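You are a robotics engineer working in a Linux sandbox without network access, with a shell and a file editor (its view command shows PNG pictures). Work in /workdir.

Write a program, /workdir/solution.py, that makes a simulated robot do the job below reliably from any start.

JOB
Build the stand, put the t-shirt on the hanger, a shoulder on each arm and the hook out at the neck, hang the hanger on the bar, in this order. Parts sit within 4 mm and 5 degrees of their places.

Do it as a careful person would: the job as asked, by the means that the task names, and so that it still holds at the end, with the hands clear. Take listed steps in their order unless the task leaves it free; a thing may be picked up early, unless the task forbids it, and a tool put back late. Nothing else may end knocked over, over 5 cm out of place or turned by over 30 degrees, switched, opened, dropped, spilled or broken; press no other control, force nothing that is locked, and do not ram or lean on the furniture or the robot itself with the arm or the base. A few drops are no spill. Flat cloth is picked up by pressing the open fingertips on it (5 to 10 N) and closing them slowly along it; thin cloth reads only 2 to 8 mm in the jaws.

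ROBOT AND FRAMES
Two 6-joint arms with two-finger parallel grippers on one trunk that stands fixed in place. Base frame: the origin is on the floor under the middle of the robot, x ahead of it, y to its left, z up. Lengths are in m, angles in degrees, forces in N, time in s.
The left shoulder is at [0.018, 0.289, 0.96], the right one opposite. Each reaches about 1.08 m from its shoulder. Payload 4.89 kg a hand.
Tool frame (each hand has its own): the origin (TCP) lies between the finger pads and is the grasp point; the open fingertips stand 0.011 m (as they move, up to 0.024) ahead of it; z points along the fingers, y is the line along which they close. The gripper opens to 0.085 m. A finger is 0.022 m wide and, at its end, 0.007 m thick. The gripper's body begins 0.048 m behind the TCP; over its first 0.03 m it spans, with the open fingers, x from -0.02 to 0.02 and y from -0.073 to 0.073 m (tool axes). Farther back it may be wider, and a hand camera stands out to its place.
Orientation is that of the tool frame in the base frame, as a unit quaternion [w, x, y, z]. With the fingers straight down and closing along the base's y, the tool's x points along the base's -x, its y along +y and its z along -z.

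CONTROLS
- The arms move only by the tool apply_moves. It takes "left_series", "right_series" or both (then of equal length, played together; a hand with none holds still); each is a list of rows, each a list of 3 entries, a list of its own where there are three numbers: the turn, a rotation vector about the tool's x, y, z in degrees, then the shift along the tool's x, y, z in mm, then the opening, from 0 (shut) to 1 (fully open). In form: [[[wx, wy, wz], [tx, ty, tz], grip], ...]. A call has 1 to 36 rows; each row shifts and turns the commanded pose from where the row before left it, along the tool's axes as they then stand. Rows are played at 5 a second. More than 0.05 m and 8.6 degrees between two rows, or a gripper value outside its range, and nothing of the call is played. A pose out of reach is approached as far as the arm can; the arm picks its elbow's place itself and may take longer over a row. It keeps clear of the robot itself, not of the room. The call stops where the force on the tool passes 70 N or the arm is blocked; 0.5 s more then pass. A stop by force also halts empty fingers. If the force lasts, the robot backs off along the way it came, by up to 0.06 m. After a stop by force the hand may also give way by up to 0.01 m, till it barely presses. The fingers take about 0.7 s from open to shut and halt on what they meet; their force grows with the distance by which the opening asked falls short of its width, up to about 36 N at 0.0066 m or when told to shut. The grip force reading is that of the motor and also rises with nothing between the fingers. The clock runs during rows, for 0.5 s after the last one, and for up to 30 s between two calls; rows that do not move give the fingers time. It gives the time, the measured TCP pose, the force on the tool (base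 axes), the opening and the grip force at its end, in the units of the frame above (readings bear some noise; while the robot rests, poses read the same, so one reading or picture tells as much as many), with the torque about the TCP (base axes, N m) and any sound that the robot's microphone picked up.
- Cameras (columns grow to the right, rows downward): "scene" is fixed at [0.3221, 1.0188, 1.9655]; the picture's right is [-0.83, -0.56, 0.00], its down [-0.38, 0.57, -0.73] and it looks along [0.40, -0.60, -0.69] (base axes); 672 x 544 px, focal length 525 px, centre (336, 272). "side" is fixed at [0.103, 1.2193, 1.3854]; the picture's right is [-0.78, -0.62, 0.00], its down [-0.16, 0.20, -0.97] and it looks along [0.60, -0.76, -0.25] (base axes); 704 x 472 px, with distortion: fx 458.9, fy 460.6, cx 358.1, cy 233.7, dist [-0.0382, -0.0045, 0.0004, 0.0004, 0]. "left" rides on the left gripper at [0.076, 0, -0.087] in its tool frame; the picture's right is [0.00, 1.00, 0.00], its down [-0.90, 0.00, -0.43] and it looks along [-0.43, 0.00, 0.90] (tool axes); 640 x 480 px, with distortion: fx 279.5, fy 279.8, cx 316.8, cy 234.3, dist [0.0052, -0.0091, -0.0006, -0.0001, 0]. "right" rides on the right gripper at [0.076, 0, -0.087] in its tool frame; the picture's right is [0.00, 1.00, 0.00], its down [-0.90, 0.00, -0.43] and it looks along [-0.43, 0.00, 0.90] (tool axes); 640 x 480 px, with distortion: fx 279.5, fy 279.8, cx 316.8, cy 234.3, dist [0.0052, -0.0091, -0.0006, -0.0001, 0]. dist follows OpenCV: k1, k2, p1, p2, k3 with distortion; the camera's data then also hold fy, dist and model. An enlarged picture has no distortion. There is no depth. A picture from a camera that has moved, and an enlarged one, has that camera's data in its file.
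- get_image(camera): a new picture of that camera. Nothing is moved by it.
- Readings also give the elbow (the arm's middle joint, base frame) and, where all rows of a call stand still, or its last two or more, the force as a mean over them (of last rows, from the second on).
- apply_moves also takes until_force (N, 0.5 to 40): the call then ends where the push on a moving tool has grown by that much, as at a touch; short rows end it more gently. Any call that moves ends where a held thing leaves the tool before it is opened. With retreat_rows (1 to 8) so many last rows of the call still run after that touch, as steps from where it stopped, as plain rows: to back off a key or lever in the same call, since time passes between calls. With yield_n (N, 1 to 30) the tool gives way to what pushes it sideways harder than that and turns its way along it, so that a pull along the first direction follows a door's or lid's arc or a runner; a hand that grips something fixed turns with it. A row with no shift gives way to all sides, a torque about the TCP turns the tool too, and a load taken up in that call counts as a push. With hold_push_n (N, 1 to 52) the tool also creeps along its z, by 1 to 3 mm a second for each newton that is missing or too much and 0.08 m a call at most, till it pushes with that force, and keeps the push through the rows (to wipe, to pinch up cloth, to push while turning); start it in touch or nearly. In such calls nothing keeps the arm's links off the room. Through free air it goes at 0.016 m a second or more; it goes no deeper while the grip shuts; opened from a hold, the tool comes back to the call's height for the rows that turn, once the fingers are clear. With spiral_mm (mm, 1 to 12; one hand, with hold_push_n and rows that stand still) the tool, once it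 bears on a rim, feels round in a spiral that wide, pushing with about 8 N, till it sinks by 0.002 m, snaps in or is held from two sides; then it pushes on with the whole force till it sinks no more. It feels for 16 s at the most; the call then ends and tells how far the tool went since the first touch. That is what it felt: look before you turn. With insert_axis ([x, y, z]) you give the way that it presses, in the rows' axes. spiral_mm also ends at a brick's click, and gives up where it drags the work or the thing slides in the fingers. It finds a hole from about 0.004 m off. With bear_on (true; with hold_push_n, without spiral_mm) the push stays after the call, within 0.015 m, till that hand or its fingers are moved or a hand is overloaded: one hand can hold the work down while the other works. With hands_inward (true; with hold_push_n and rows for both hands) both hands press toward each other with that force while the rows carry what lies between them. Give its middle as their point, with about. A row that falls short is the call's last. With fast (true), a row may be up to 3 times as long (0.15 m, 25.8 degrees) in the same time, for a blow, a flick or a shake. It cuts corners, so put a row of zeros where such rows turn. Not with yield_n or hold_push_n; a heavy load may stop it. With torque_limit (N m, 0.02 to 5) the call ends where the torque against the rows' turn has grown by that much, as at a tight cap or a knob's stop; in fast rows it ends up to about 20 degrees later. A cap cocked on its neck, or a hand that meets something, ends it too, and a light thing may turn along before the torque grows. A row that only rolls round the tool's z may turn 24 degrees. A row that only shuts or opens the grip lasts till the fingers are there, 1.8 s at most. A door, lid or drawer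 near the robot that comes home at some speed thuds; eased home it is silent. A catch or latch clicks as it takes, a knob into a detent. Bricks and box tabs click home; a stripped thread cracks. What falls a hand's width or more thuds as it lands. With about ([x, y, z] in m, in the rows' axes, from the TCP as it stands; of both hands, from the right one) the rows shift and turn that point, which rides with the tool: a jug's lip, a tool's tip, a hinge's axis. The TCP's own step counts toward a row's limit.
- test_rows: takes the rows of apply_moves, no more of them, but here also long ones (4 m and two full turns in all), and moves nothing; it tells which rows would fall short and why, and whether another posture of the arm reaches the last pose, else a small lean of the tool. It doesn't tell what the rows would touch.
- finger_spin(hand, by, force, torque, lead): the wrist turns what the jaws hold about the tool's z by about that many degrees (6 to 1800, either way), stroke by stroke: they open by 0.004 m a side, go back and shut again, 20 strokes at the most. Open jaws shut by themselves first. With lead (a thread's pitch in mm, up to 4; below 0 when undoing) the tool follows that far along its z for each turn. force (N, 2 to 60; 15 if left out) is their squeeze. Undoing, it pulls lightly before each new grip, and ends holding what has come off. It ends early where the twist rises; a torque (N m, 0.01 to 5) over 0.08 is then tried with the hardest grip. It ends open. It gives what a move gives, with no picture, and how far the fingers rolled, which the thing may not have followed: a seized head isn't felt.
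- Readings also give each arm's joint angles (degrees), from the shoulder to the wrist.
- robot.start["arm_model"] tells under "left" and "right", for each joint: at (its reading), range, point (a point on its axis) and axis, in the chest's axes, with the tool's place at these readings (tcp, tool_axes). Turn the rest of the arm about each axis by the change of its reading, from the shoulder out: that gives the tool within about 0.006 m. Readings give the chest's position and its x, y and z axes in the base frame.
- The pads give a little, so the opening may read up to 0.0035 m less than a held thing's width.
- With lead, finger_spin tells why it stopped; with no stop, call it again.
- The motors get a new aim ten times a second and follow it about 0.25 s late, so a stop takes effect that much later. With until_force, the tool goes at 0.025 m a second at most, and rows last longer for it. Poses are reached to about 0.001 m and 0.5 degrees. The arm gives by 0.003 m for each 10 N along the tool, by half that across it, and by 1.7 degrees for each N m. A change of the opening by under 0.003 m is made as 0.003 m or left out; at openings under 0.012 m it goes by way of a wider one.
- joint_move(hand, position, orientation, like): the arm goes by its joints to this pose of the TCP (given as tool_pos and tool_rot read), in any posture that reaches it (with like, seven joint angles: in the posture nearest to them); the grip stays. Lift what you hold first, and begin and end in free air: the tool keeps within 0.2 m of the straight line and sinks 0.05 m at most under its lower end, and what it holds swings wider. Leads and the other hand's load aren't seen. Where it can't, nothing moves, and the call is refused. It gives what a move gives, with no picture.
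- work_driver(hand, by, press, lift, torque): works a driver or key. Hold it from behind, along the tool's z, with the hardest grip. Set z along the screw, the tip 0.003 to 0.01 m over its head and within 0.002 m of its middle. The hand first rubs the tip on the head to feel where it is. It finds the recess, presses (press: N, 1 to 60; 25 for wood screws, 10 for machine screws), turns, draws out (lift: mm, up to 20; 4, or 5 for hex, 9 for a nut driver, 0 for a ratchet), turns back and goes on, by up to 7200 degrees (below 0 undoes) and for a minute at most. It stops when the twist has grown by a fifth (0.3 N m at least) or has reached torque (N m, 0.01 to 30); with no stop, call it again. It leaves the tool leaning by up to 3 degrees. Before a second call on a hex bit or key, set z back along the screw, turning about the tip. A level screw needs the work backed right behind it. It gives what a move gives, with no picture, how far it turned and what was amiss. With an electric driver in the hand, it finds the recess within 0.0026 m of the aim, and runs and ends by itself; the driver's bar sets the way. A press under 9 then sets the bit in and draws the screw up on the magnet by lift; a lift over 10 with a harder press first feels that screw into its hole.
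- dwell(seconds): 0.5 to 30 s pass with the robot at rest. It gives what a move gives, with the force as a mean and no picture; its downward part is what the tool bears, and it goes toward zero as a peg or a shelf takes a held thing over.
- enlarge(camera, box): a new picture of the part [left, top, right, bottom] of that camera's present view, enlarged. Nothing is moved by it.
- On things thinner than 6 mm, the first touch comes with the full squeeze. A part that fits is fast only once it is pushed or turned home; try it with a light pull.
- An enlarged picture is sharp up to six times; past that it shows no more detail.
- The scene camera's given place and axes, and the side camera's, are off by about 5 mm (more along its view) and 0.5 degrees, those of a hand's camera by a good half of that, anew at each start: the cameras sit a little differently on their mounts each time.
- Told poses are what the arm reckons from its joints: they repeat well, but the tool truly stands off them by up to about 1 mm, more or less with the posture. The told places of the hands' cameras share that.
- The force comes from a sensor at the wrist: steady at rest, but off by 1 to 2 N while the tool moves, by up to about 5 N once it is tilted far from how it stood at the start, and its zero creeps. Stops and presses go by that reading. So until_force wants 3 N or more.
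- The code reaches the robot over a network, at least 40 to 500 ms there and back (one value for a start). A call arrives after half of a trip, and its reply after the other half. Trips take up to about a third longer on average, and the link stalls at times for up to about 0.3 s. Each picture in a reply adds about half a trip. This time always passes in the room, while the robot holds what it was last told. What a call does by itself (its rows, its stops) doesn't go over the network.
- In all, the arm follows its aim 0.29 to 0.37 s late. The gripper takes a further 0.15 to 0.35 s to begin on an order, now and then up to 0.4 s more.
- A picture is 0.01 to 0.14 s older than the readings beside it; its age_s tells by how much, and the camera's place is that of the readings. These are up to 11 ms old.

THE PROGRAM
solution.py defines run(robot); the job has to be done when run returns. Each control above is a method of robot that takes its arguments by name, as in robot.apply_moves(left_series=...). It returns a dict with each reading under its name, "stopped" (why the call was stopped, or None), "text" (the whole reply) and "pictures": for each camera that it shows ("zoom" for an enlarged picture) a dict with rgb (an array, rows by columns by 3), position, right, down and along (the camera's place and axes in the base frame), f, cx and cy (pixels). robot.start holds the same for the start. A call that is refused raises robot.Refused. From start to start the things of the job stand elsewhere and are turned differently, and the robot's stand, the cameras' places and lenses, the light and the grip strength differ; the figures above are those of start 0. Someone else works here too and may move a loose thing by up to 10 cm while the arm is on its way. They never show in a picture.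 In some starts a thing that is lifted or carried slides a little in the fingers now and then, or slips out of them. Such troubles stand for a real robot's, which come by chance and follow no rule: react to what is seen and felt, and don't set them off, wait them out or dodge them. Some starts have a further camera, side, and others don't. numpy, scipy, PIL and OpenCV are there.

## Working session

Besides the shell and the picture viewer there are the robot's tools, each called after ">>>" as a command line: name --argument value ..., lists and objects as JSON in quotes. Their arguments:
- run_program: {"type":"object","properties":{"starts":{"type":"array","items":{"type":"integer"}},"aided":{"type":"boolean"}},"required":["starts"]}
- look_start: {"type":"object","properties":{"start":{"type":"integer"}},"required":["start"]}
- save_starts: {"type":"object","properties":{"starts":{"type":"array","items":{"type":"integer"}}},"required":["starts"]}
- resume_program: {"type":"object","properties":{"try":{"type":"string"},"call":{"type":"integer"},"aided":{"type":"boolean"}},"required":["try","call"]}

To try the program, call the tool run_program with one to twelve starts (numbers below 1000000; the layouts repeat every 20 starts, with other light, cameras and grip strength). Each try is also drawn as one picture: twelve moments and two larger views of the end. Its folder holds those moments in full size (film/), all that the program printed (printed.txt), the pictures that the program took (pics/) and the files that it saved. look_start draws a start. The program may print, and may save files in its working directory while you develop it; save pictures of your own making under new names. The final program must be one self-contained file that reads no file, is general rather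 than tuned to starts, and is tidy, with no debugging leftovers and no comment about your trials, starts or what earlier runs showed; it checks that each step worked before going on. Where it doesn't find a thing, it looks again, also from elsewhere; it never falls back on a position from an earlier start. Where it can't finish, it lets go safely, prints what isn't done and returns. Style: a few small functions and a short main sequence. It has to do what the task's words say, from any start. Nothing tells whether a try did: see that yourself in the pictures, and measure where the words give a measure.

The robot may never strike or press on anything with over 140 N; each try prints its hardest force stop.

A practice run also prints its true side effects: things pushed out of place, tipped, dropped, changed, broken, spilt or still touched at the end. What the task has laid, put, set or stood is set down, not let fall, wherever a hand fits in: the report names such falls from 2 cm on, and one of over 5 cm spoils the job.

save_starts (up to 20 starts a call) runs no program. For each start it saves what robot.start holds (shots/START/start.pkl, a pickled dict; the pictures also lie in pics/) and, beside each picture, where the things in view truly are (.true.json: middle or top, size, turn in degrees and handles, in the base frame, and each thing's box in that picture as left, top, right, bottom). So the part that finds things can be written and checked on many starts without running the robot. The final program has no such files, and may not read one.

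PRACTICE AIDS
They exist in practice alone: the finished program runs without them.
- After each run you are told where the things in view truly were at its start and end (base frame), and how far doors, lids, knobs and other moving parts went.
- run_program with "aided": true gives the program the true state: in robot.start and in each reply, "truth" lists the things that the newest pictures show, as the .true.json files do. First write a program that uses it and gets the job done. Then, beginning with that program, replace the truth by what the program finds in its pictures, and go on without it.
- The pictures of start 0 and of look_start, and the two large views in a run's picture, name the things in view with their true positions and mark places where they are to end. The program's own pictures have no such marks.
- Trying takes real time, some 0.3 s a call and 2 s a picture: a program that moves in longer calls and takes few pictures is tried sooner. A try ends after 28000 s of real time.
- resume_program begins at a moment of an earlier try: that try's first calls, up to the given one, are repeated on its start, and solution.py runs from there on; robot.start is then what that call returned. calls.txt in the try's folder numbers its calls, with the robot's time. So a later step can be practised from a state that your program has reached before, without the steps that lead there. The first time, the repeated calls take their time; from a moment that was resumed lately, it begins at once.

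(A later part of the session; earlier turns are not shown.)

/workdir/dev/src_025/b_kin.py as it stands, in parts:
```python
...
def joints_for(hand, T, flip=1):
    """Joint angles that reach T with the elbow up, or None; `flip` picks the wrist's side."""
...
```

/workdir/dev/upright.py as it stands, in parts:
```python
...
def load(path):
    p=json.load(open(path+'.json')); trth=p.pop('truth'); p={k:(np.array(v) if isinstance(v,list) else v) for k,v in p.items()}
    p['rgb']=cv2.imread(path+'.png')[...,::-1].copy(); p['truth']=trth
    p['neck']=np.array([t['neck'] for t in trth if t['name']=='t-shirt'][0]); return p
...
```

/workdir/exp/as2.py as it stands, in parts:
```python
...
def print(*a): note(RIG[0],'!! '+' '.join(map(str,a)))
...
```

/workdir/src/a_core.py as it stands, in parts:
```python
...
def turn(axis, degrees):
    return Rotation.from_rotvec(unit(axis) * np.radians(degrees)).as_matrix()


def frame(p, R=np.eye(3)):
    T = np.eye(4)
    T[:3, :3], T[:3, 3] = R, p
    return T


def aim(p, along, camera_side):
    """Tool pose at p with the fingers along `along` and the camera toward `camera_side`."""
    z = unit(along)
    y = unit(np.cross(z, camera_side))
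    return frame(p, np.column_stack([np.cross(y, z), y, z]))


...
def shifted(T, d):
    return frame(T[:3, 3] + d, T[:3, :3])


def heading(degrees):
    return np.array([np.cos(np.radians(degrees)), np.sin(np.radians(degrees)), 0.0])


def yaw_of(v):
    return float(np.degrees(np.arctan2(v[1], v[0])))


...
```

```bash
cd /workdir; sed -n 1,62p exp/sh15.py; tail -12 exp/sh15.py; grep -n -A16 "def clear_table" runs/017_start18/solution.py
```

```text
import os,glob
T0=time.time(); CAP=58*60; TAG=['']
class Late(Exception): pass
def shirt(rig): return (truth(rig,'t-shirt') or [None])[0]
ZERO={}
def tell(rig,m):
    s=shirt(rig); h=truth(rig,'hanger'); extra=''; T=rig.pose('right')
    if rig.held['left']:
        H=held_pose(rig,'left'); R=H[:3,:3]
        extra=f" tip [{mm((placed(T,0.024*Z)-H[:3,3])@R)}] FL {rig.force('left')@R} TL {rig.torque('left')@R}"
        if h: extra+=f" hanger [{mm((h[0]['centre']-placed(H,MID['hanger']))@R)}] tilt {h[0]['tilt']} yaw {h[0]['yaw']}"
        if s: extra+=f" neckH [{mm((s['neck']-H[:3,3])@R)}] sl {[mm((c-H[:3,3])@R) for c in np.array(s['own_corners'][2:])]}"
    with np.printoptions(precision=2): note(rig,f"{TAG[0]}{m} gaps {rig.gap('left')} {rig.gap('right')} F {rig.force('right')} neckR [{s and mm((s['neck']-T[:3,3])@T[:3,:3])}]{extra}")
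def moment(rig,name):
    if name=='lift': FITS.append(f"{rig.force('right')}"); return
    keep(rig,TAG[0]+name+'_right',rig.picture('right'))
    if name in 'hlp': keep(rig,TAG[0]+name+'_left',rig.picture('left'))
    if name in 'dfhnjl': keep(rig,TAG[0]+name+'_scene',zoom_on(rig,'scene',rig.pose('right')[:3,3]-0.08*Z,0.7))
    tell(rig,name)
    if time.time()-T0>CAP: raise Late
_si=sleeve_in
def sleeve_in(pics,near):
    rig=RIG[0]; p=np.array(shirt(rig)['corners'][0])
    for k,q in enumerate(pics): keep(rig,f'heap{k}',q)
    try: tip=_si(pics,near)
    except Exception as e: note(rig,f'sleeve {e!r}'); return p
    note(rig,f'sleeve err [{mm(tip-p)}]')
    return tip if np.linalg.norm(tip-p+[0.002,0.003,0])<0.005 else p
_li=lip_in
def lip_in(pic,near):
    rig=RIG[0]; keep(rig,f"neck{rig.now['clock']:.0f}",pic)
    if 'DRY' in globals(): return 0,near
    s,p=_li(pic,near); FITS.append(f'{s:.2f}'); return s,p
_fn=find_neck
def find_neck(rig):
    try: m=_fn(rig)
    except Failed as e: m=None
    N=np.array(shirt(rig)['neck']) if 'DRY' not in globals() else neck_view(PAR.get('az',60))[1]-0.023*Z
    az=yaw_of(N-SLEEVE_UP[:3,3]); R=turn(Z,az); lip=N+R@[-0.012,-0.010,0.023]
    note(rig,f"neck az {az:.0f} at [{mm((N-SLEEVE_UP[:3,3])@R)}] err [{m is not None and mm((m-lip)@R)}]")
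    return m if m is not None and np.linalg.norm(m-lip)<0.015 else lip
_ei=ear_in
def ear_in(pic,H):
    rig=RIG[0]; keep(rig,TAG[0]+'ear_right',pic); tell(rig,'ear')
    if 'DRY' in globals(): return 0.0
    x=_ei(pic,H); note(rig,f'ear x {x:.3f}'); return x
_mh=measure_hanger
def measure_hanger(rig,camera,play):
    a=rig.held['left'].pose; _mh(rig,camera,play); D=np.linalg.inv(a)@rig.held['left'].pose
    note(rig,f"measured [{mm(D[:3,3],1)}] {np.degrees(Rotation.from_matrix(D[:3,:3]).as_rotvec())}")
def virtual_stand(rig):
    for h in HANDS: raise_post(rig,h,1.462); rig.fixed[h,'hook']=chain(on_post(rig,h,1.12),on_post(rig,h,1.12)+0.06*SIDE[h]*Y,0.012)
    rig.fixed['bar'] = chain(*(on_post(rig, h, BAR_HEIGHT) for h in HANDS), 0.02)
VARIANTS={1:{},
 10:dict(opening=0.3,entry=105,skew=0,radius=0.238,lay=45),
 11:dict(opening=0.8,entry=118,skew=-30,dip=0,bite=0.022,crux=-10),
 16:dict(pinch_lean=108,slide=-0.028,tilt=35,dip=-35,radius=0.242,crux=-40),
 5:dict(pinch_lean=85,deep=0.026,deeper=0.028,slide=-0.04,skew=0,bite=0.036,lay=5),
 12:dict(entry=118,slide=-0.042,tilt=35,dip=0,radius=0.246),
 13:dict(opening=0.3,entry=118,deep=0.026,deeper=0.03,dip=-35,crux=-10,radius=0.238),
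 2:dict(opening=0.8,entry=105,slide=-0.028,skew=0,tilt=35,bite=0.022,radius=0.24),
 18:dict(pinch_lean=108,deep=0.015,deeper=0.02,aside=0.009,skew=-30,crux=-40,bite=0.034,radius=0.238)}
    rig.move(right=[tool([0.36,-0.36,1.33],50,35),tool([0.56,-0.42,1.28],70,60)],left=[rig.pose('left'),at()],step=0.048)
    rig.go('right',sighting(S-0.15*Z,0.45,100,80,0,15),step=0.048); show(rig,'z',S)
    rig.go('left',[at(turn(Y,a)) for a in (-35,35,0)],rest=2); show(rig,'y',S)
    rig.play({'left':[at(d=z*Z) for z in (0.06,0.06,-0.06,-0.06,0.06,0.06,-0.06,-0.06,0,0,0)]},fast=True); show(rig,'x',S)
    rig.play({'left':[at(turn(Z,a)) for a in (-12,-12,12,12,-12,-12,12,12,0,0,0)]},fast=True); show(rig,'w',S)
def run(robot):
    rig=Rig(robot); n=layout(rig); built=n in (0,4,6,19) and 'DRY' not in globals()
    if built:
        assembly_test(rig)
        if 'bar' not in rig.fixed or any(rig.held.values()): return
    try: shirt_test(rig,n,built)
    except (Failed,Late) as e: print('GAVE UP',repr(e))
371:def clear_table(rig,edge,y0):
372-    for t in rig.robot.start['truth']:
373-        c=np.array(t['centre'])
374-        if t['name'] in ('tube joiner','side hook','post head','end knob') and abs(c[1]-y0)<0.36 and c[1]<shirt(rig)['centre'][1]-0.14:
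375-            h='left' if c[1]>0 else 'right'
376-            yaw=wrap(t['yaw'],180) if t['name']=='side hook' else 0
377-            T=tool([c[0],c[1],0.85],yaw)
378-            rig.go(h,T,grips={h:0.55},**FAST); rig.go(h,shifted(T,-0.104*Z),step=0.03); rig.jaws(h,0,1)
379-            rig.go(h,[T,tool([edge-0.07,c[1],0.85],0)],**FAST); rig.jaws(h,0.6,1)
380-            rig.go(h,tool([0.55,0.3*SIDE[h],1.0]),**FAST)
381-def flat_hanger(point,uv,a):
382-    u,v=heading(a),heading(a+90)
383-    return frame(np.array(point)-uv[0]*u-uv[1]*v,np.column_stack([u,v,Z]))
384-def at(H,u,v,n=0): return H[:3,3]+H[:3,:3]@[u,v,n]
385-def spin(T,degrees,parts=1):
386-    return [frame(T[:3,3],turn(Z,degrees*(k+1)/parts)@T[:3,:3]) for k in range(parts)]
387-NOSE=np.array([-0.166,-0.080]); TIP1=(0.184,-0.080)
```

```bash
cd /workdir; cat dev/lib.py | head -30; cat > /tmp/t1.py <<'E'
exec(open('/workdir/dev/lib.py').read())
import glob,json
for n in list(range(20)):
    th={}
    for f in glob.glob(f'/workdir/shots/{n}/pics/*.true.json'):
        for x in json.load(open(f))['things']: th[x['name']]=x
    h=th['hanger']; u=heading(h['yaw']); v=heading(h['yaw']+90)
    H=frame(np.array([*h['centre'][:2],0.7425])+0.024*v,np.column_stack([-u,Z,v]))
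    out=[]
    for side in (-Z,Z):
        for lean in range(-24,41,2):
            along=turn(X,-lean)@-Y; G=aim(0.001*Z-0.006*along,along,side)
            q=[joints_for('left',shifted(H@G,d*Z)) for d in (0,0.05)]
            if all(x is not None and x[2]>18 for x in q): out.append((lean,int(q[0][5]))); break
    print(n,H[:2,3].round(2),'hook',round(yaw_of(v)),out,'base',th['rail base']['centre'][:2],th['rail base']['yaw'],'heap',th['t-shirt']['centre'][:2],[ (k,x['centre'],x['size']) for k,x in th.items() if 'rest' in k][:1] if n<2 else '')
print(list(th))
E
python3 /tmp/t1.py
```

```text
import glob
for f in sorted(glob.glob('/workdir/src/[a-y]_*.py')): exec(compile(open(f).read(),f,'exec'))
import json, pickle, os, sys, time
np.set_printoptions(precision=4,suppress=True,linewidth=180)
def loadpic(path):
    p=json.load(open(path[:-4]+'.json')); p={k:(np.array(v) if isinstance(v,list) else v) for k,v in p.items()}
    p['rgb']=cv2.imread(path)[...,::-1].copy(); return p
def wr(name,im,gamma=1):
    im=np.asarray(im)
    if im.dtype==bool: im=im*255
    if gamma!=1: im=255*(im/255.)**gamma
    im=np.clip(im,0,255).astype(np.uint8)
    cv2.imwrite(name,im[...,::-1] if im.ndim==3 else im)
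def ortho(pic,centre,size,z,px=0.0005,yaw=0):
    """top view: image up = +x (rotated by yaw), image left = +y"""
    nx,ny=int(size[0]/px),int(size[1]/px)
    i,j=np.mgrid[:nx,:ny]
    P=np.array([centre[0],centre[1],z])+((nx/2-i)*px)[...,None]*heading(yaw)+((ny/2-j)*px)[...,None]*heading(yaw+90)
    uv=project(pic,P).astype(np.float32)
    return cv2.remap(pic['rgb'],uv[...,0],uv[...,1],cv2.INTER_CUBIC)
def loadrun(path,hand=None):
    p=json.load(open(path[:-4]+'.json')); tr=p.pop('truth'); p={k:(np.array(v) if isinstance(v,list) else v) for k,v in p.items()}
    p['rgb']=cv2.imread(path)[...,::-1].copy(); p['truth']=tr
    k=int(np.argmin([np.linalg.norm(placed(T,LENS)-p['position']) for T in p['tools']])); p['tool']=p['tools'][k]; p['hand']=HANDS[k]
    p['clear']=clear_of(p,carried(p['tool'],np.vstack([HAND_BALLS[[2,5,6,7]],finger_balls(p.get('gaps',[0.085]*2)[k])]))); return p
def tr(p,name): return [t for t in p['truth'] if t['name']==name]
NAMES={'joiner':'tube joiner','hook':'side hook','head':'post head','knob':'end knob','tube':'steel tube','bar':'top bar'}
def alltruth(pics):
    return list({(t['name'],tuple(t['centre'])):t for p in pics for t in p['truth']}.values())
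def overlay(p,T,solids,col=(0,255,0),im=None):
0 [0.98 0.56] hook 7 [(6, -10), (6, 169)] base [0.857, 0.092] -95.0 heap [0.629, 0.54] []
1 [1.01 0.3 ] hook -7 [(10, -8), (10, 171)] base [0.846, -0.191] -90.0 heap [0.629, 0.29] []
2 [1.07 0.4 ] hook 2 [(26, -4), (26, 175)] base [0.882, -0.073] -90.0 heap [0.729, 0.39] 
3 [1.01 0.51] hook -17 [(12, -31), (12, 148)] base [0.856, 0.036] -79.0 heap [0.679, 0.49] 
4 [1.04 0.52] hook 22 [(20, 8), (20, -171)] base [0.903, 0.053] -89.0 heap [0.679, 0.49] 
5 [0.98 0.44] hook 8 [(4, -1), (4, 178)] base [0.908, -0.017] -83.0 heap [0.679, 0.44] 
6 [1.03 0.41] hook 0 [(14, -7), (14, 172)] base [0.947, -0.068] -85.0 heap [0.729, 0.39] 
7 [1.01 0.38] hook 2 [(12, -3), (12, 176)] base [0.906, -0.087] -91.0 heap [0.729, 0.39] 
8 [1.   0.44] hook -3 [(6, -12), (6, 167)] base [0.899, -0.039] -92.0 heap [0.679, 0.44] 
9 [1.02 0.38] hook -15 [(12, -21), (12, 158)] base [0.915, -0.058] -87.0 heap [0.729, 0.39] 
10 [1.02 0.41] hook -6 [(12, -13), (12, 166)] base [0.913, -0.038] -94.0 heap [0.679, 0.39] 
11 [0.94 0.48] hook -8 [(-4, -19), (-4, 160)] base [0.901, -0.022] -84.0 heap [0.679, 0.44] 
12 [1.04 0.45] hook 2 [(16, -7), (16, 172)] base [0.888, 0.003] -86.0 heap [0.679, 0.44] 
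13 [1.02 0.38] hook 12 [(14, 6), (14, -173)] base [0.927, -0.067] -91.0 heap [0.729, 0.39] 
14 [0.99 0.58] hook 7 [(10, -11), (10, 168)] base [0.897, 0.083] -93.0 heap [0.679, 0.54] 
15 [0.96 0.43] hook 8 [(-2, 0), (-2, 179)] base [0.926, -0.033] -89.0 heap [0.679, 0.39] 
16 [0.99 0.48] hook -11 [(6, -23), (6, 156)] base [0.915, 0.01] -88.0 heap [0.679, 0.44] 
17 [0.98 0.49] hook 15 [(4, 2), (4, -177)] base [0.91, -0.022] -91.0 heap [0.679, 0.44] 
18 [0.98 0.39] hook 9 [(2, 2), (2, -177)] base [0.916, -0.052] -87.0 heap [0.679, 0.39] 
19 [1.01 0.39] hook 4 [(10, -2), (10, 177)] base [0.939, -0.061] -91.0 heap [0.729, 0.39] 
['rail base', 'steel tube', 'tube joiner', 'side hook', 'post head', 'top bar', 'end knob', 't-shirt', 'hanger']
```

```bash
cd /workdir; cat > /tmp/t2.py <<'E'
import cv2,numpy as np
rows=[]
for ss in ((0,11,14,15,16,1),(3,13,18,10,5,12)):
  for k in 'bcd':
    rows.append(np.hstack([cv2.putText(cv2.imread(f'/workdir/runs/017_start{s}/{k}.png')[110:370,170:490].copy(),f'{s}{k}',(5,20),0,0.7,(0,255,255),2) for s in ss]))
im=np.vstack(rows); cv2.imwrite('/tmp/m1.png',(255*(im/255.)**0.55).astype(np.uint8))
E
python3 /tmp/t2.py
```

```text
(no output)
```

View /tmp/m1.png

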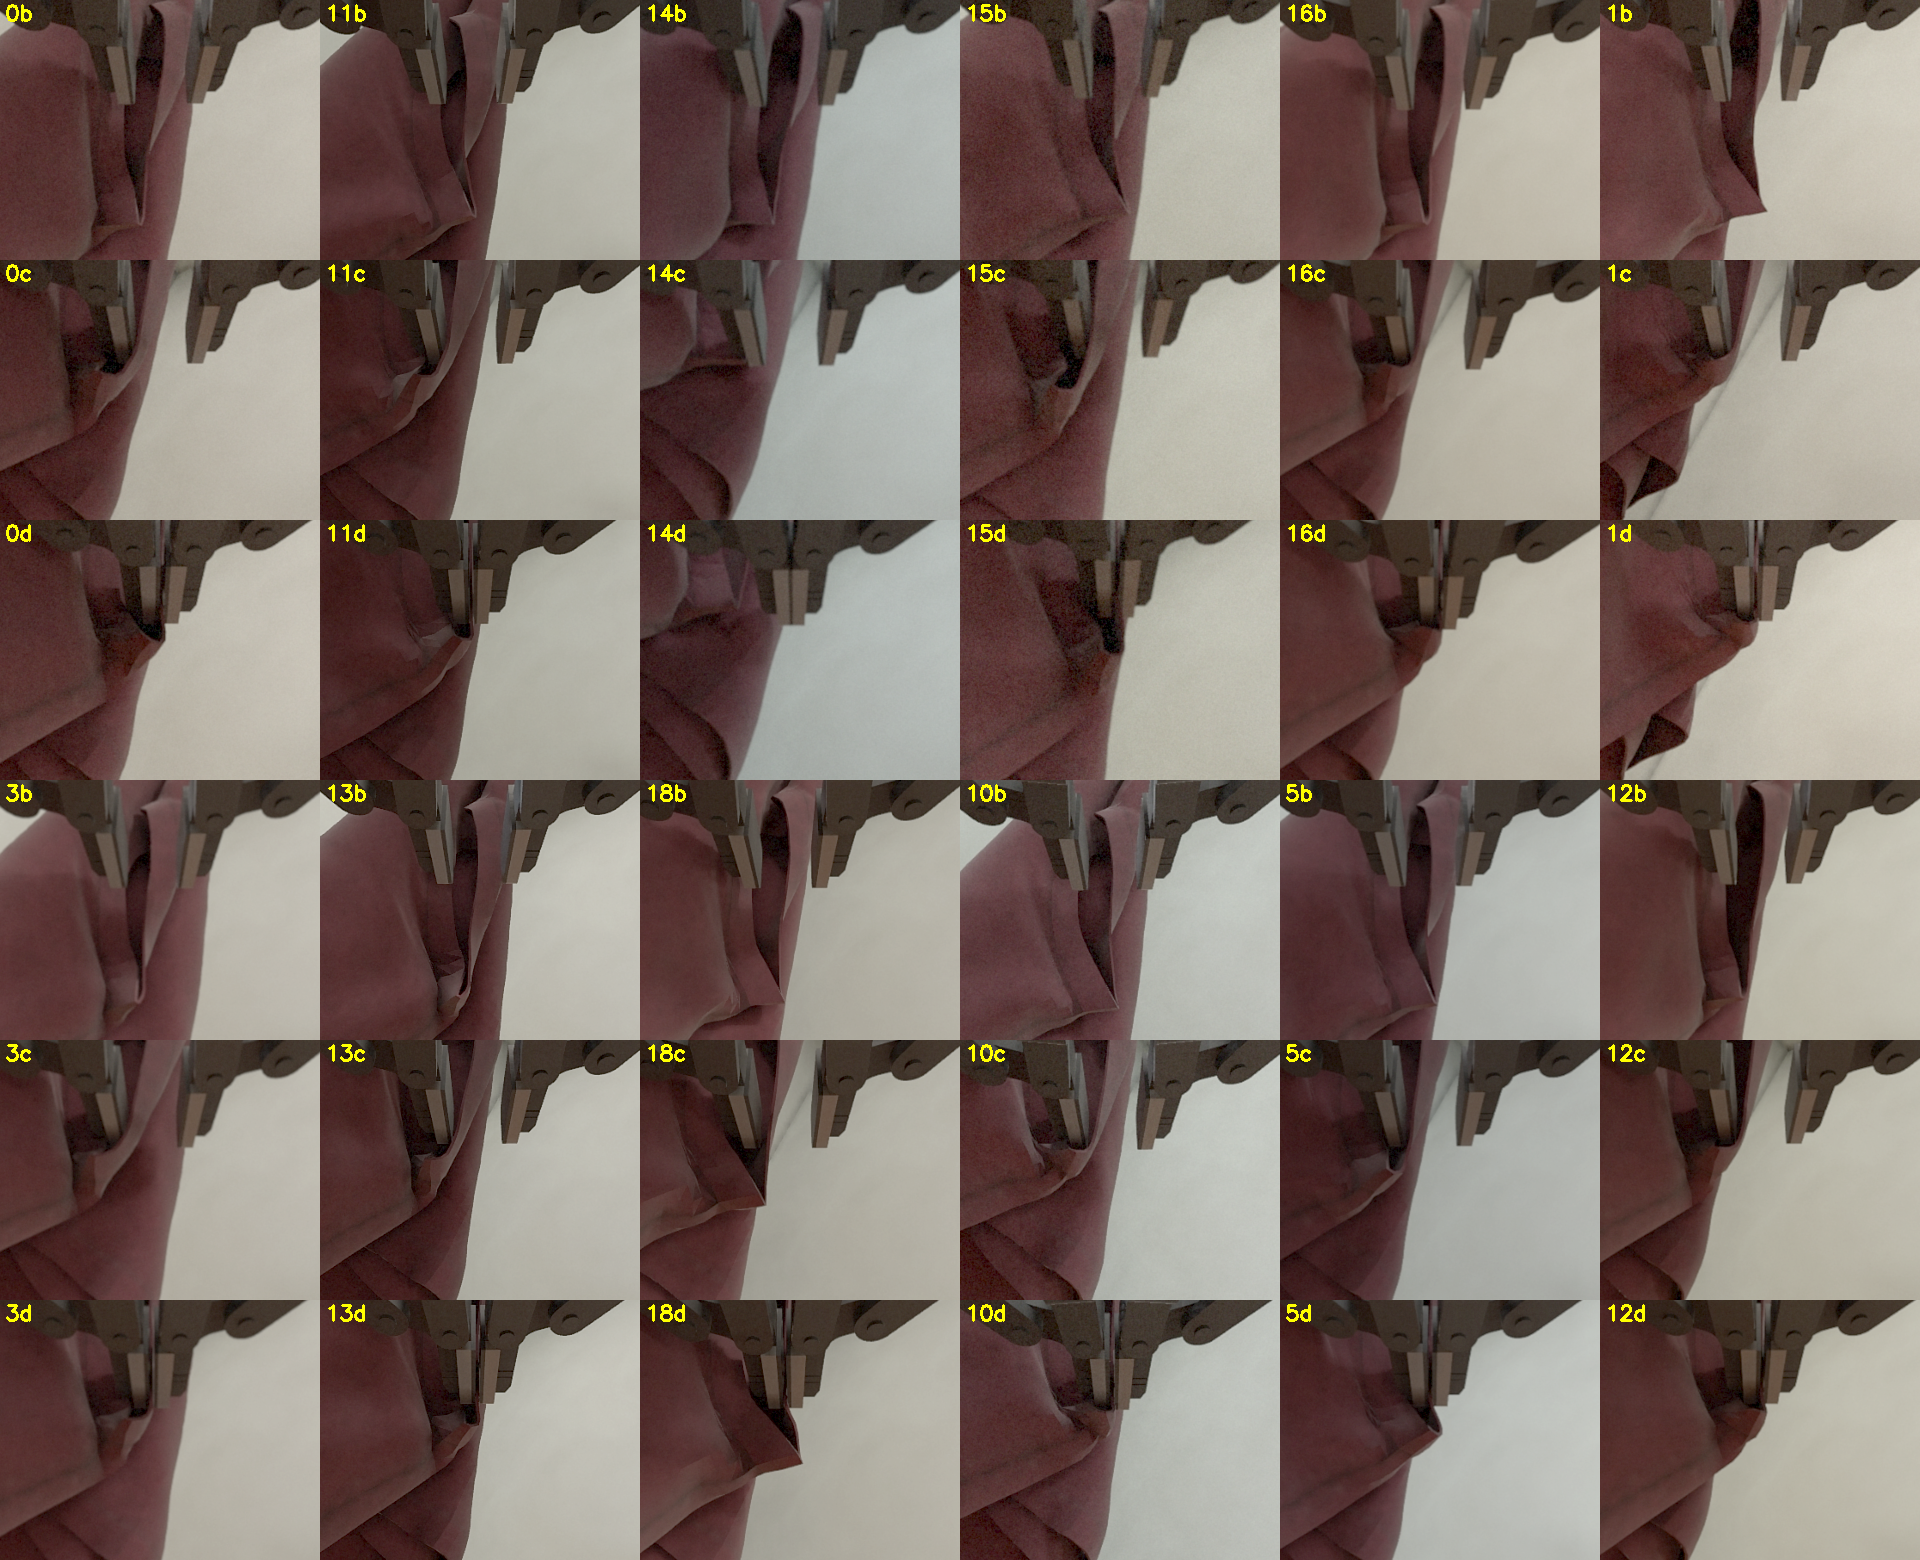

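```bash
cd /workdir && wc -l src/*.py exp/*.py | tail -50 && cat src/a_core.py src/b_kin.py src/c_cam.py
```

```text
   180 src/a_core.py
    65 src/b_kin.py
    77 src/c_cam.py
   135 src/d_plan.py
    76 src/e_parts.py
   215 src/f_see.py
   160 src/g_find.py
   167 src/h_hold.py
   323 src/i_stand.py
   280 src/j_shirt.py
     2 exp/as0.py
   122 exp/as1.py
    72 exp/as2.py
   125 exp/common.py
    22 exp/dev.py
    40 exp/look1.py
     7 exp/r1.py
    30 exp/sh1.py
    61 exp/sh10.py
    91 exp/sh11.py
   116 exp/sh12.py
    82 exp/sh13.py
    74 exp/sh14.py
   108 exp/sh15.py
    17 exp/sh2.py
    38 exp/sh3.py
    43 exp/sh4.py
    28 exp/sh5.py
    28 exp/sh6.py
    48 exp/sh7.py
    70 exp/sh8.py
    23 exp/sh9.py
  2925 total
from contextlib import contextmanager
from itertools import chain as iter_chain, product

import numpy as np
import cv2
from scipy import ndimage, optimize
from scipy.spatial.distance import cdist
from scipy.spatial.transform import Rotation

HANDS = ('left', 'right')
OTHER = {'left': 'right', 'right': 'left'}
SIDE = {'left': 1, 'right': -1}
X, Y, Z = np.eye(3)
SPAN = 0.085


class Failed(Exception):
    """A step did not work."""


def unit(v):
    return np.asarray(v, float) / np.linalg.norm(v)


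def turn(axis, degrees):
    return Rotation.from_rotvec(unit(axis) * np.radians(degrees)).as_matrix()


def frame(p, R=np.eye(3)):
    T = np.eye(4)
    T[:3, :3], T[:3, 3] = R, p
    return T


def aim(p, along, camera_side):
    """Tool pose at p with the fingers along `along` and the camera toward `camera_side`."""
    z = unit(along)
    y = unit(np.cross(z, camera_side))
    return frame(p, np.column_stack([np.cross(y, z), y, z]))


def tool(p, yaw=0.0, lean=0.0, roll=0.0):
    """Tool pose: fingers down, leaned by `lean` toward the heading `yaw`, rolled about themselves."""
    return frame(p, turn(Z, yaw) @ turn(Y, 180 - lean) @ turn(Z, roll))


def shifted(T, d):
    return frame(T[:3, 3] + d, T[:3, :3])


def heading(degrees):
    return np.array([np.cos(np.radians(degrees)), np.sin(np.radians(degrees)), 0.0])


def yaw_of(v):
    return float(np.degrees(np.arctan2(v[1], v[0])))


def wrap(degrees, period=360):
    return (degrees + period / 2) % period - period / 2


def angle_between(A, B):
    return float(np.degrees(Rotation.from_matrix(A[:3, :3].T @ B[:3, :3]).magnitude()))


def blend(A, B, s):
    w = Rotation.from_matrix(A[:3, :3].T @ B[:3, :3]).as_rotvec()
    return frame(A[:3, 3] + s * (B[:3, 3] - A[:3, 3]), A[:3, :3] @ Rotation.from_rotvec(w * s).as_matrix())


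def steps_between(A, B, step, swing):
    return max(1, int(np.ceil(max(np.linalg.norm(B[:3, 3] - A[:3, 3]) / step, angle_between(A, B) / swing))))


def choose(options, rate, trouble):
    """The first option that rates well, else the best one that is possible at all."""
    best, top = None, 0
    for option in options:
        score = rate(option)
        if score >= 0.7:
            return option
        if score > top:
            best, top = option, score
    if not top:
        raise Failed(trouble)
    return best


def rows_of(start, poses, grip):
    rows = []
    for k, T in enumerate(poses):
        D = np.linalg.inv(start) @ T
        rows.append([np.degrees(Rotation.from_matrix(D[:3, :3]).as_rotvec()).tolist(), (D[:3, 3] * 1000).tolist(),
                     float(grip[k] if np.ndim(grip) else grip)])
        start = T
    return rows


class Rig:
    """The robot, its last readings and what it knows of the things round it."""

    def __init__(self, robot):
        self.robot = robot
        self.now = dict(robot.start)
        self.fixed = {}
        self.loose = []
        self.held = dict.fromkeys(HANDS)
        self.sockets = {}
        self.random = np.random.default_rng(0)
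        self.mounts = {h: np.zeros(3) for h in HANDS}
        self.grip = {h: (1.0 if self.now[h + '_finger_gap'] > 0.08 else 0.0 if self.now[h + '_grip_force'] > 5 else self.now[h + '_finger_gap'] / SPAN) for h in HANDS}

    def call(self, name, **args):
        reply = getattr(self.robot, name)(**args)
        self.now.update(reply)
        return reply

    def pose(self, hand):
        w, x, y, z = self.now[hand + '_tool_rot']
        return frame(self.now[hand + '_tool_pos'], Rotation.from_quat([x, y, z, w]).as_matrix())

    def gap(self, hand):
        return self.now[hand + '_finger_gap']

    def force(self, hand):
        return np.array(self.now[hand + '_force'])

    def torque(self, hand):
        return np.array(self.now[hand + '_torque'])

    def joints(self, hand):
        return np.delete(np.array(self.now[hand + '_joint angles']), 2)

    def play(self, paths, grips=None, **options):
        """Plays equally long lists of poses; returns why it was stopped, or None."""
        self.grip.update(grips or {})
        rows = {h: rows_of(self.pose(h), path, self.grip[h]) for h, path in paths.items()}
        for h in paths:
            self.grip[h] = rows[h][-1][2]
        count = len(next(iter(rows.values())))
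        for k in range(0, count, 36):
            reply = self.call('apply_moves', **{h + '_series': r[k:k + 36] for h, r in rows.items()}, **options)
            if reply['stopped']:
                return reply['stopped']
        return None

    def move(self, step=0.04, swing=8.0, rest=0, grips=None, options=None, **goals):
        """Straight moves through one pose or a list of poses for each hand named."""
        goals = {h: (g if isinstance(g, list) else [g]) for h, g in goals.items()}
        at = {h: self.pose(h) for h in goals}
        paths = {h: [] for h in goals}
        for k in range(len(next(iter(goals.values())))):
            n = max(steps_between(at[h], goals[h][k], step, swing) for h in goals)
            for h in goals:
                paths[h] += [blend(at[h], goals[h][k], (i + 1) / n) for i in range(n)]
                at[h] = goals[h][k]
        for h in goals:
            paths[h] += [at[h]] * rest
        return self.play(paths, grips, **(options or {}))

    def go(self, hand, goal, **args):
        return self.move(**{hand: goal}, **args)

    def jaws(self, hand, opening, rows=3):
        self.play({hand: [self.pose(hand)] * rows}, {hand: opening})
        return self.gap(hand)

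    def picture(self, camera, box=None):
        """A picture, with the camera's place corrected and a mask of what the robot doesn't hide."""
        if box is None:
            pic = self.call('get_image', camera=camera)['pictures'][camera]
        else:
            pic = self.call('enlarge', camera=camera, box=[int(v) for v in box])['pictures']['zoom']
        pic = {key: np.array(value) if isinstance(value, list) else value for key, value in pic.items()}
        balls = [arm_balls(h, self.joints(h), self.gap(h), NOTHING) for h in HANDS if h != camera]
        if camera in HANDS:
            pic['position'] = pic['position'] + self.pose(camera)[:3, :3] @ self.mounts[camera]
            balls.append(carried(self.pose(camera), np.vstack([HAND_BALLS[[2, 5, 6, 7]], finger_balls(self.gap(camera))])))
        return dict(pic, clear=clear_of(pic, np.vstack(balls)))


# ---------------------------------------------------------------- the arms

SHOULDER = np.array([0.06, 0.42, 0.96])
UPPER, FORE, OFFSET, WRIST, HAND_LENGTH = 0.425, 0.392, 0.134, 0.1, 0.242
TOOL_AT_ZERO = np.array([[-1.0, 0, 0], [0, 0, -1], [0, -1, 0]])
LIMITS = np.array([[-170, 170], [-95, 112], [2, 164], [-66, 273], [-170, 170], [-175, 175]], float)
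MIRROR = np.diag([1.0, -1, 1, 1])


def rot(k, degrees):
    c, s = np.cos(np.radians(degrees)), np.sin(np.radians(degrees))
    i, j = (k + 1) % 3, (k + 2) % 3
    R = np.eye(3)
    R[i, i], R[i, j], R[j, i], R[j, j] = c, -s, s, c
    return R


def links(hand, q):
    """Tool pose and the corner points of the arm for six joint angles."""
    R1 = rot(2, -q[0])
    R2 = R1 @ rot(1, q[1])
    R3 = R2 @ rot(1, q[2])
    R4 = R3 @ rot(1, -q[3])
    R = R4 @ rot(0, q[4]) @ rot(1, q[5]) @ TOOL_AT_ZERO
    out = R1[:, 1]
    elbow = SHOULDER + UPPER * R2[:, 2]
    fore = elbow + FORE * R3[:, 2]
    knee = fore - OFFSET * out
    wrist = knee + WRIST * R4[:, 0]
    T = frame(wrist + HAND_LENGTH * R[:, 2], R)
    points = np.array([SHOULDER - 0.138 * out, elbow - 0.138 * out, elbow - 0.007 * out, fore - 0.007 * out, knee, wrist])
    return (T, points) if hand == 'left' else (MIRROR @ T @ MIRROR, points * [1, -1, 1])


def joints_for(hand, T, flip=1):
    """Joint angles that reach T with the elbow up, or None; `flip` picks the wrist's side."""
    T = T if hand == 'left' else MIRROR @ T @ MIRROR
    w = T[:3, 3] - HAND_LENGTH * T[:3, 2] - SHOULDER
    radius = np.hypot(w[0], w[1])
    if radius < OFFSET + 0.01:
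        return None
    swing = np.degrees(np.arctan2(w[1], w[0]) + np.arcsin(OFFSET / radius))
    R1 = rot(2, -swing)
    w, R = R1 @ w, R1 @ T[:3, :3] @ TOOL_AT_ZERO.T
    q5 = flip * np.degrees(np.arccos(np.clip(R[1, 1], -1, 1)))
    pitch = np.arctan2(flip * R[0, 1], flip * R[2, 1])
    q6 = np.degrees(np.arctan2(flip * R[1, 0], -flip * R[1, 2]))
    x, z = w[0] - WRIST * np.cos(pitch), w[2] + WRIST * np.sin(pitch)
    c = (x * x + z * z - UPPER ** 2 - FORE ** 2) / (2 * UPPER * FORE)
    if abs(c) > 1:
        return None
    q3 = np.arccos(c)
    q2 = np.arctan2(x, z) - np.arctan2(FORE * np.sin(q3), UPPER + FORE * np.cos(q3))
    q4 = wrap(np.degrees(q2 + q3 - pitch) - 103.5) + 103.5
    return np.array([-swing, np.degrees(q2), np.degrees(q3), q4, q5, q6])


def slack(q):
    """How far, in degrees, a posture is from the joints' ends, the stretched elbow and lined-up axes."""
    if q is None:
        return -100.0
    ahead = np.sin(np.radians([q[1], q[1] + q[2], 90 + q[1] + q[2] - q[3]])) @ [UPPER, FORE, WRIST]
    return float(min(*(q - LIMITS[:, 0]), *(LIMITS[:, 1] - q), q[2] - 12, abs(q[4]) - 15, 165 - abs(q[4]), 400 * (ahead - 0.08)))


# ---------------------------------------------------------------- cameras

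LENS = np.array([0.076, 0.0, -0.087])


def axes_of(pic):
    return np.array([pic['right'], pic['down'], pic['along']], float)


def lens_of(pic):
    K = np.array([[pic['f'], 0, pic['cx']], [0, pic.get('fy', pic['f']), pic['cy']], [0, 0, 1.0]])
    return K, np.array(pic.get('dist', np.zeros(5)), float)


def project(pic, points):
    """Pixel coordinates (pixel centres at whole numbers) of points in the base frame."""
    c = (np.asarray(points, float) - pic['position']) @ axes_of(pic).T
    K, (k1, k2, p1, p2, k3) = lens_of(pic)
    depth = np.maximum(c[..., 2], 1e-4)
    x, y = c[..., 0] / depth, c[..., 1] / depth
    r2 = np.minimum(x * x + y * y, 3.0)
    gain = 1 + r2 * (k1 + r2 * (k2 + r2 * k3))
    u = x * gain + 2 * p1 * x * y + p2 * (r2 + 2 * x * x)
    v = y * gain + p1 * (r2 + 2 * y * y) + 2 * p2 * x * y
    return np.stack([K[0, 0] * u + K[0, 2], K[1, 1] * v + K[1, 2]], -1) - 0.5


def rays(pic, pixels):
    pixels = np.asarray(pixels, float)
    flat = cv2.undistortPoints(pixels.reshape(-1, 1, 2) + 0.5, *lens_of(pic)).reshape(-1, 2)
    d = np.column_stack([flat, np.ones(len(flat))]) @ axes_of(pic)
    return (d / np.linalg.norm(d, axis=1, keepdims=True)).reshape(pixels.shape[:-1] + (3,))


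def on_level(pic, pixels, z):
    d = rays(pic, pixels)
    return pic['position'] + d * ((z - pic['position'][2]) / d[..., 2:])


def camera_at(rig, hand, T):
    R = T[:3, :3]
    return dict(rig.robot.start['pictures'][hand], position=T[:3, 3] + R @ LENS, right=R @ Y,
                down=R @ [-0.903, 0, -0.43], along=R @ [-0.43, 0, 0.903])


def in_view(pic, point):
    """Whether a hand camera shows a point, and not behind the gripper's body."""
    u, v = project(pic, point)
    return bool(25 < u < 615 and 25 < v < 350)


def zoom_on(rig, camera, point, size):
    """Enlarged picture of a field `size` metres wide round a point."""
    pic = camera_at(rig, camera, rig.pose(camera)) if camera in HANDS else rig.robot.start['pictures'][camera]
    full = np.array(pic['rgb'].shape[1::-1])
    half = full / 2 * np.clip(size * pic['f'] / np.linalg.norm(point - pic['position']) / full[0], 1 / 6, 1)
    middle = np.clip(project(pic, point), half, full - half)
    return rig.picture(camera, np.round(np.r_[middle - half, middle + half]))


def sighting(target, distance, yaw, lean, roll=0, off=5):
    """Tool pose whose camera sees a target along a heading and lean, `off` degrees aside of the fingers' line."""
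    R = tool(target, yaw, lean, roll)[:3, :3]
    return frame(target - distance * R[:, 2] - R @ turn(Y, off) @ LENS, R @ turn(Y, off))


def clear_of(pic, balls):
    """1 where none of the balls covers the picture."""
    mask = np.ones(pic['rgb'].shape[:2], np.float32)
    for ball in balls:
        towards = ball[:3] - pic['position']
        if towards @ pic['along'] > ball[3]:
            rim = project(pic, ball[:3] + (ball[3] + 0.003) * spokes(towards, 12))
            cv2.fillConvexPoly(mask, np.clip(rim, -9999, 9999).astype(np.int32), 0)
    return mask
```

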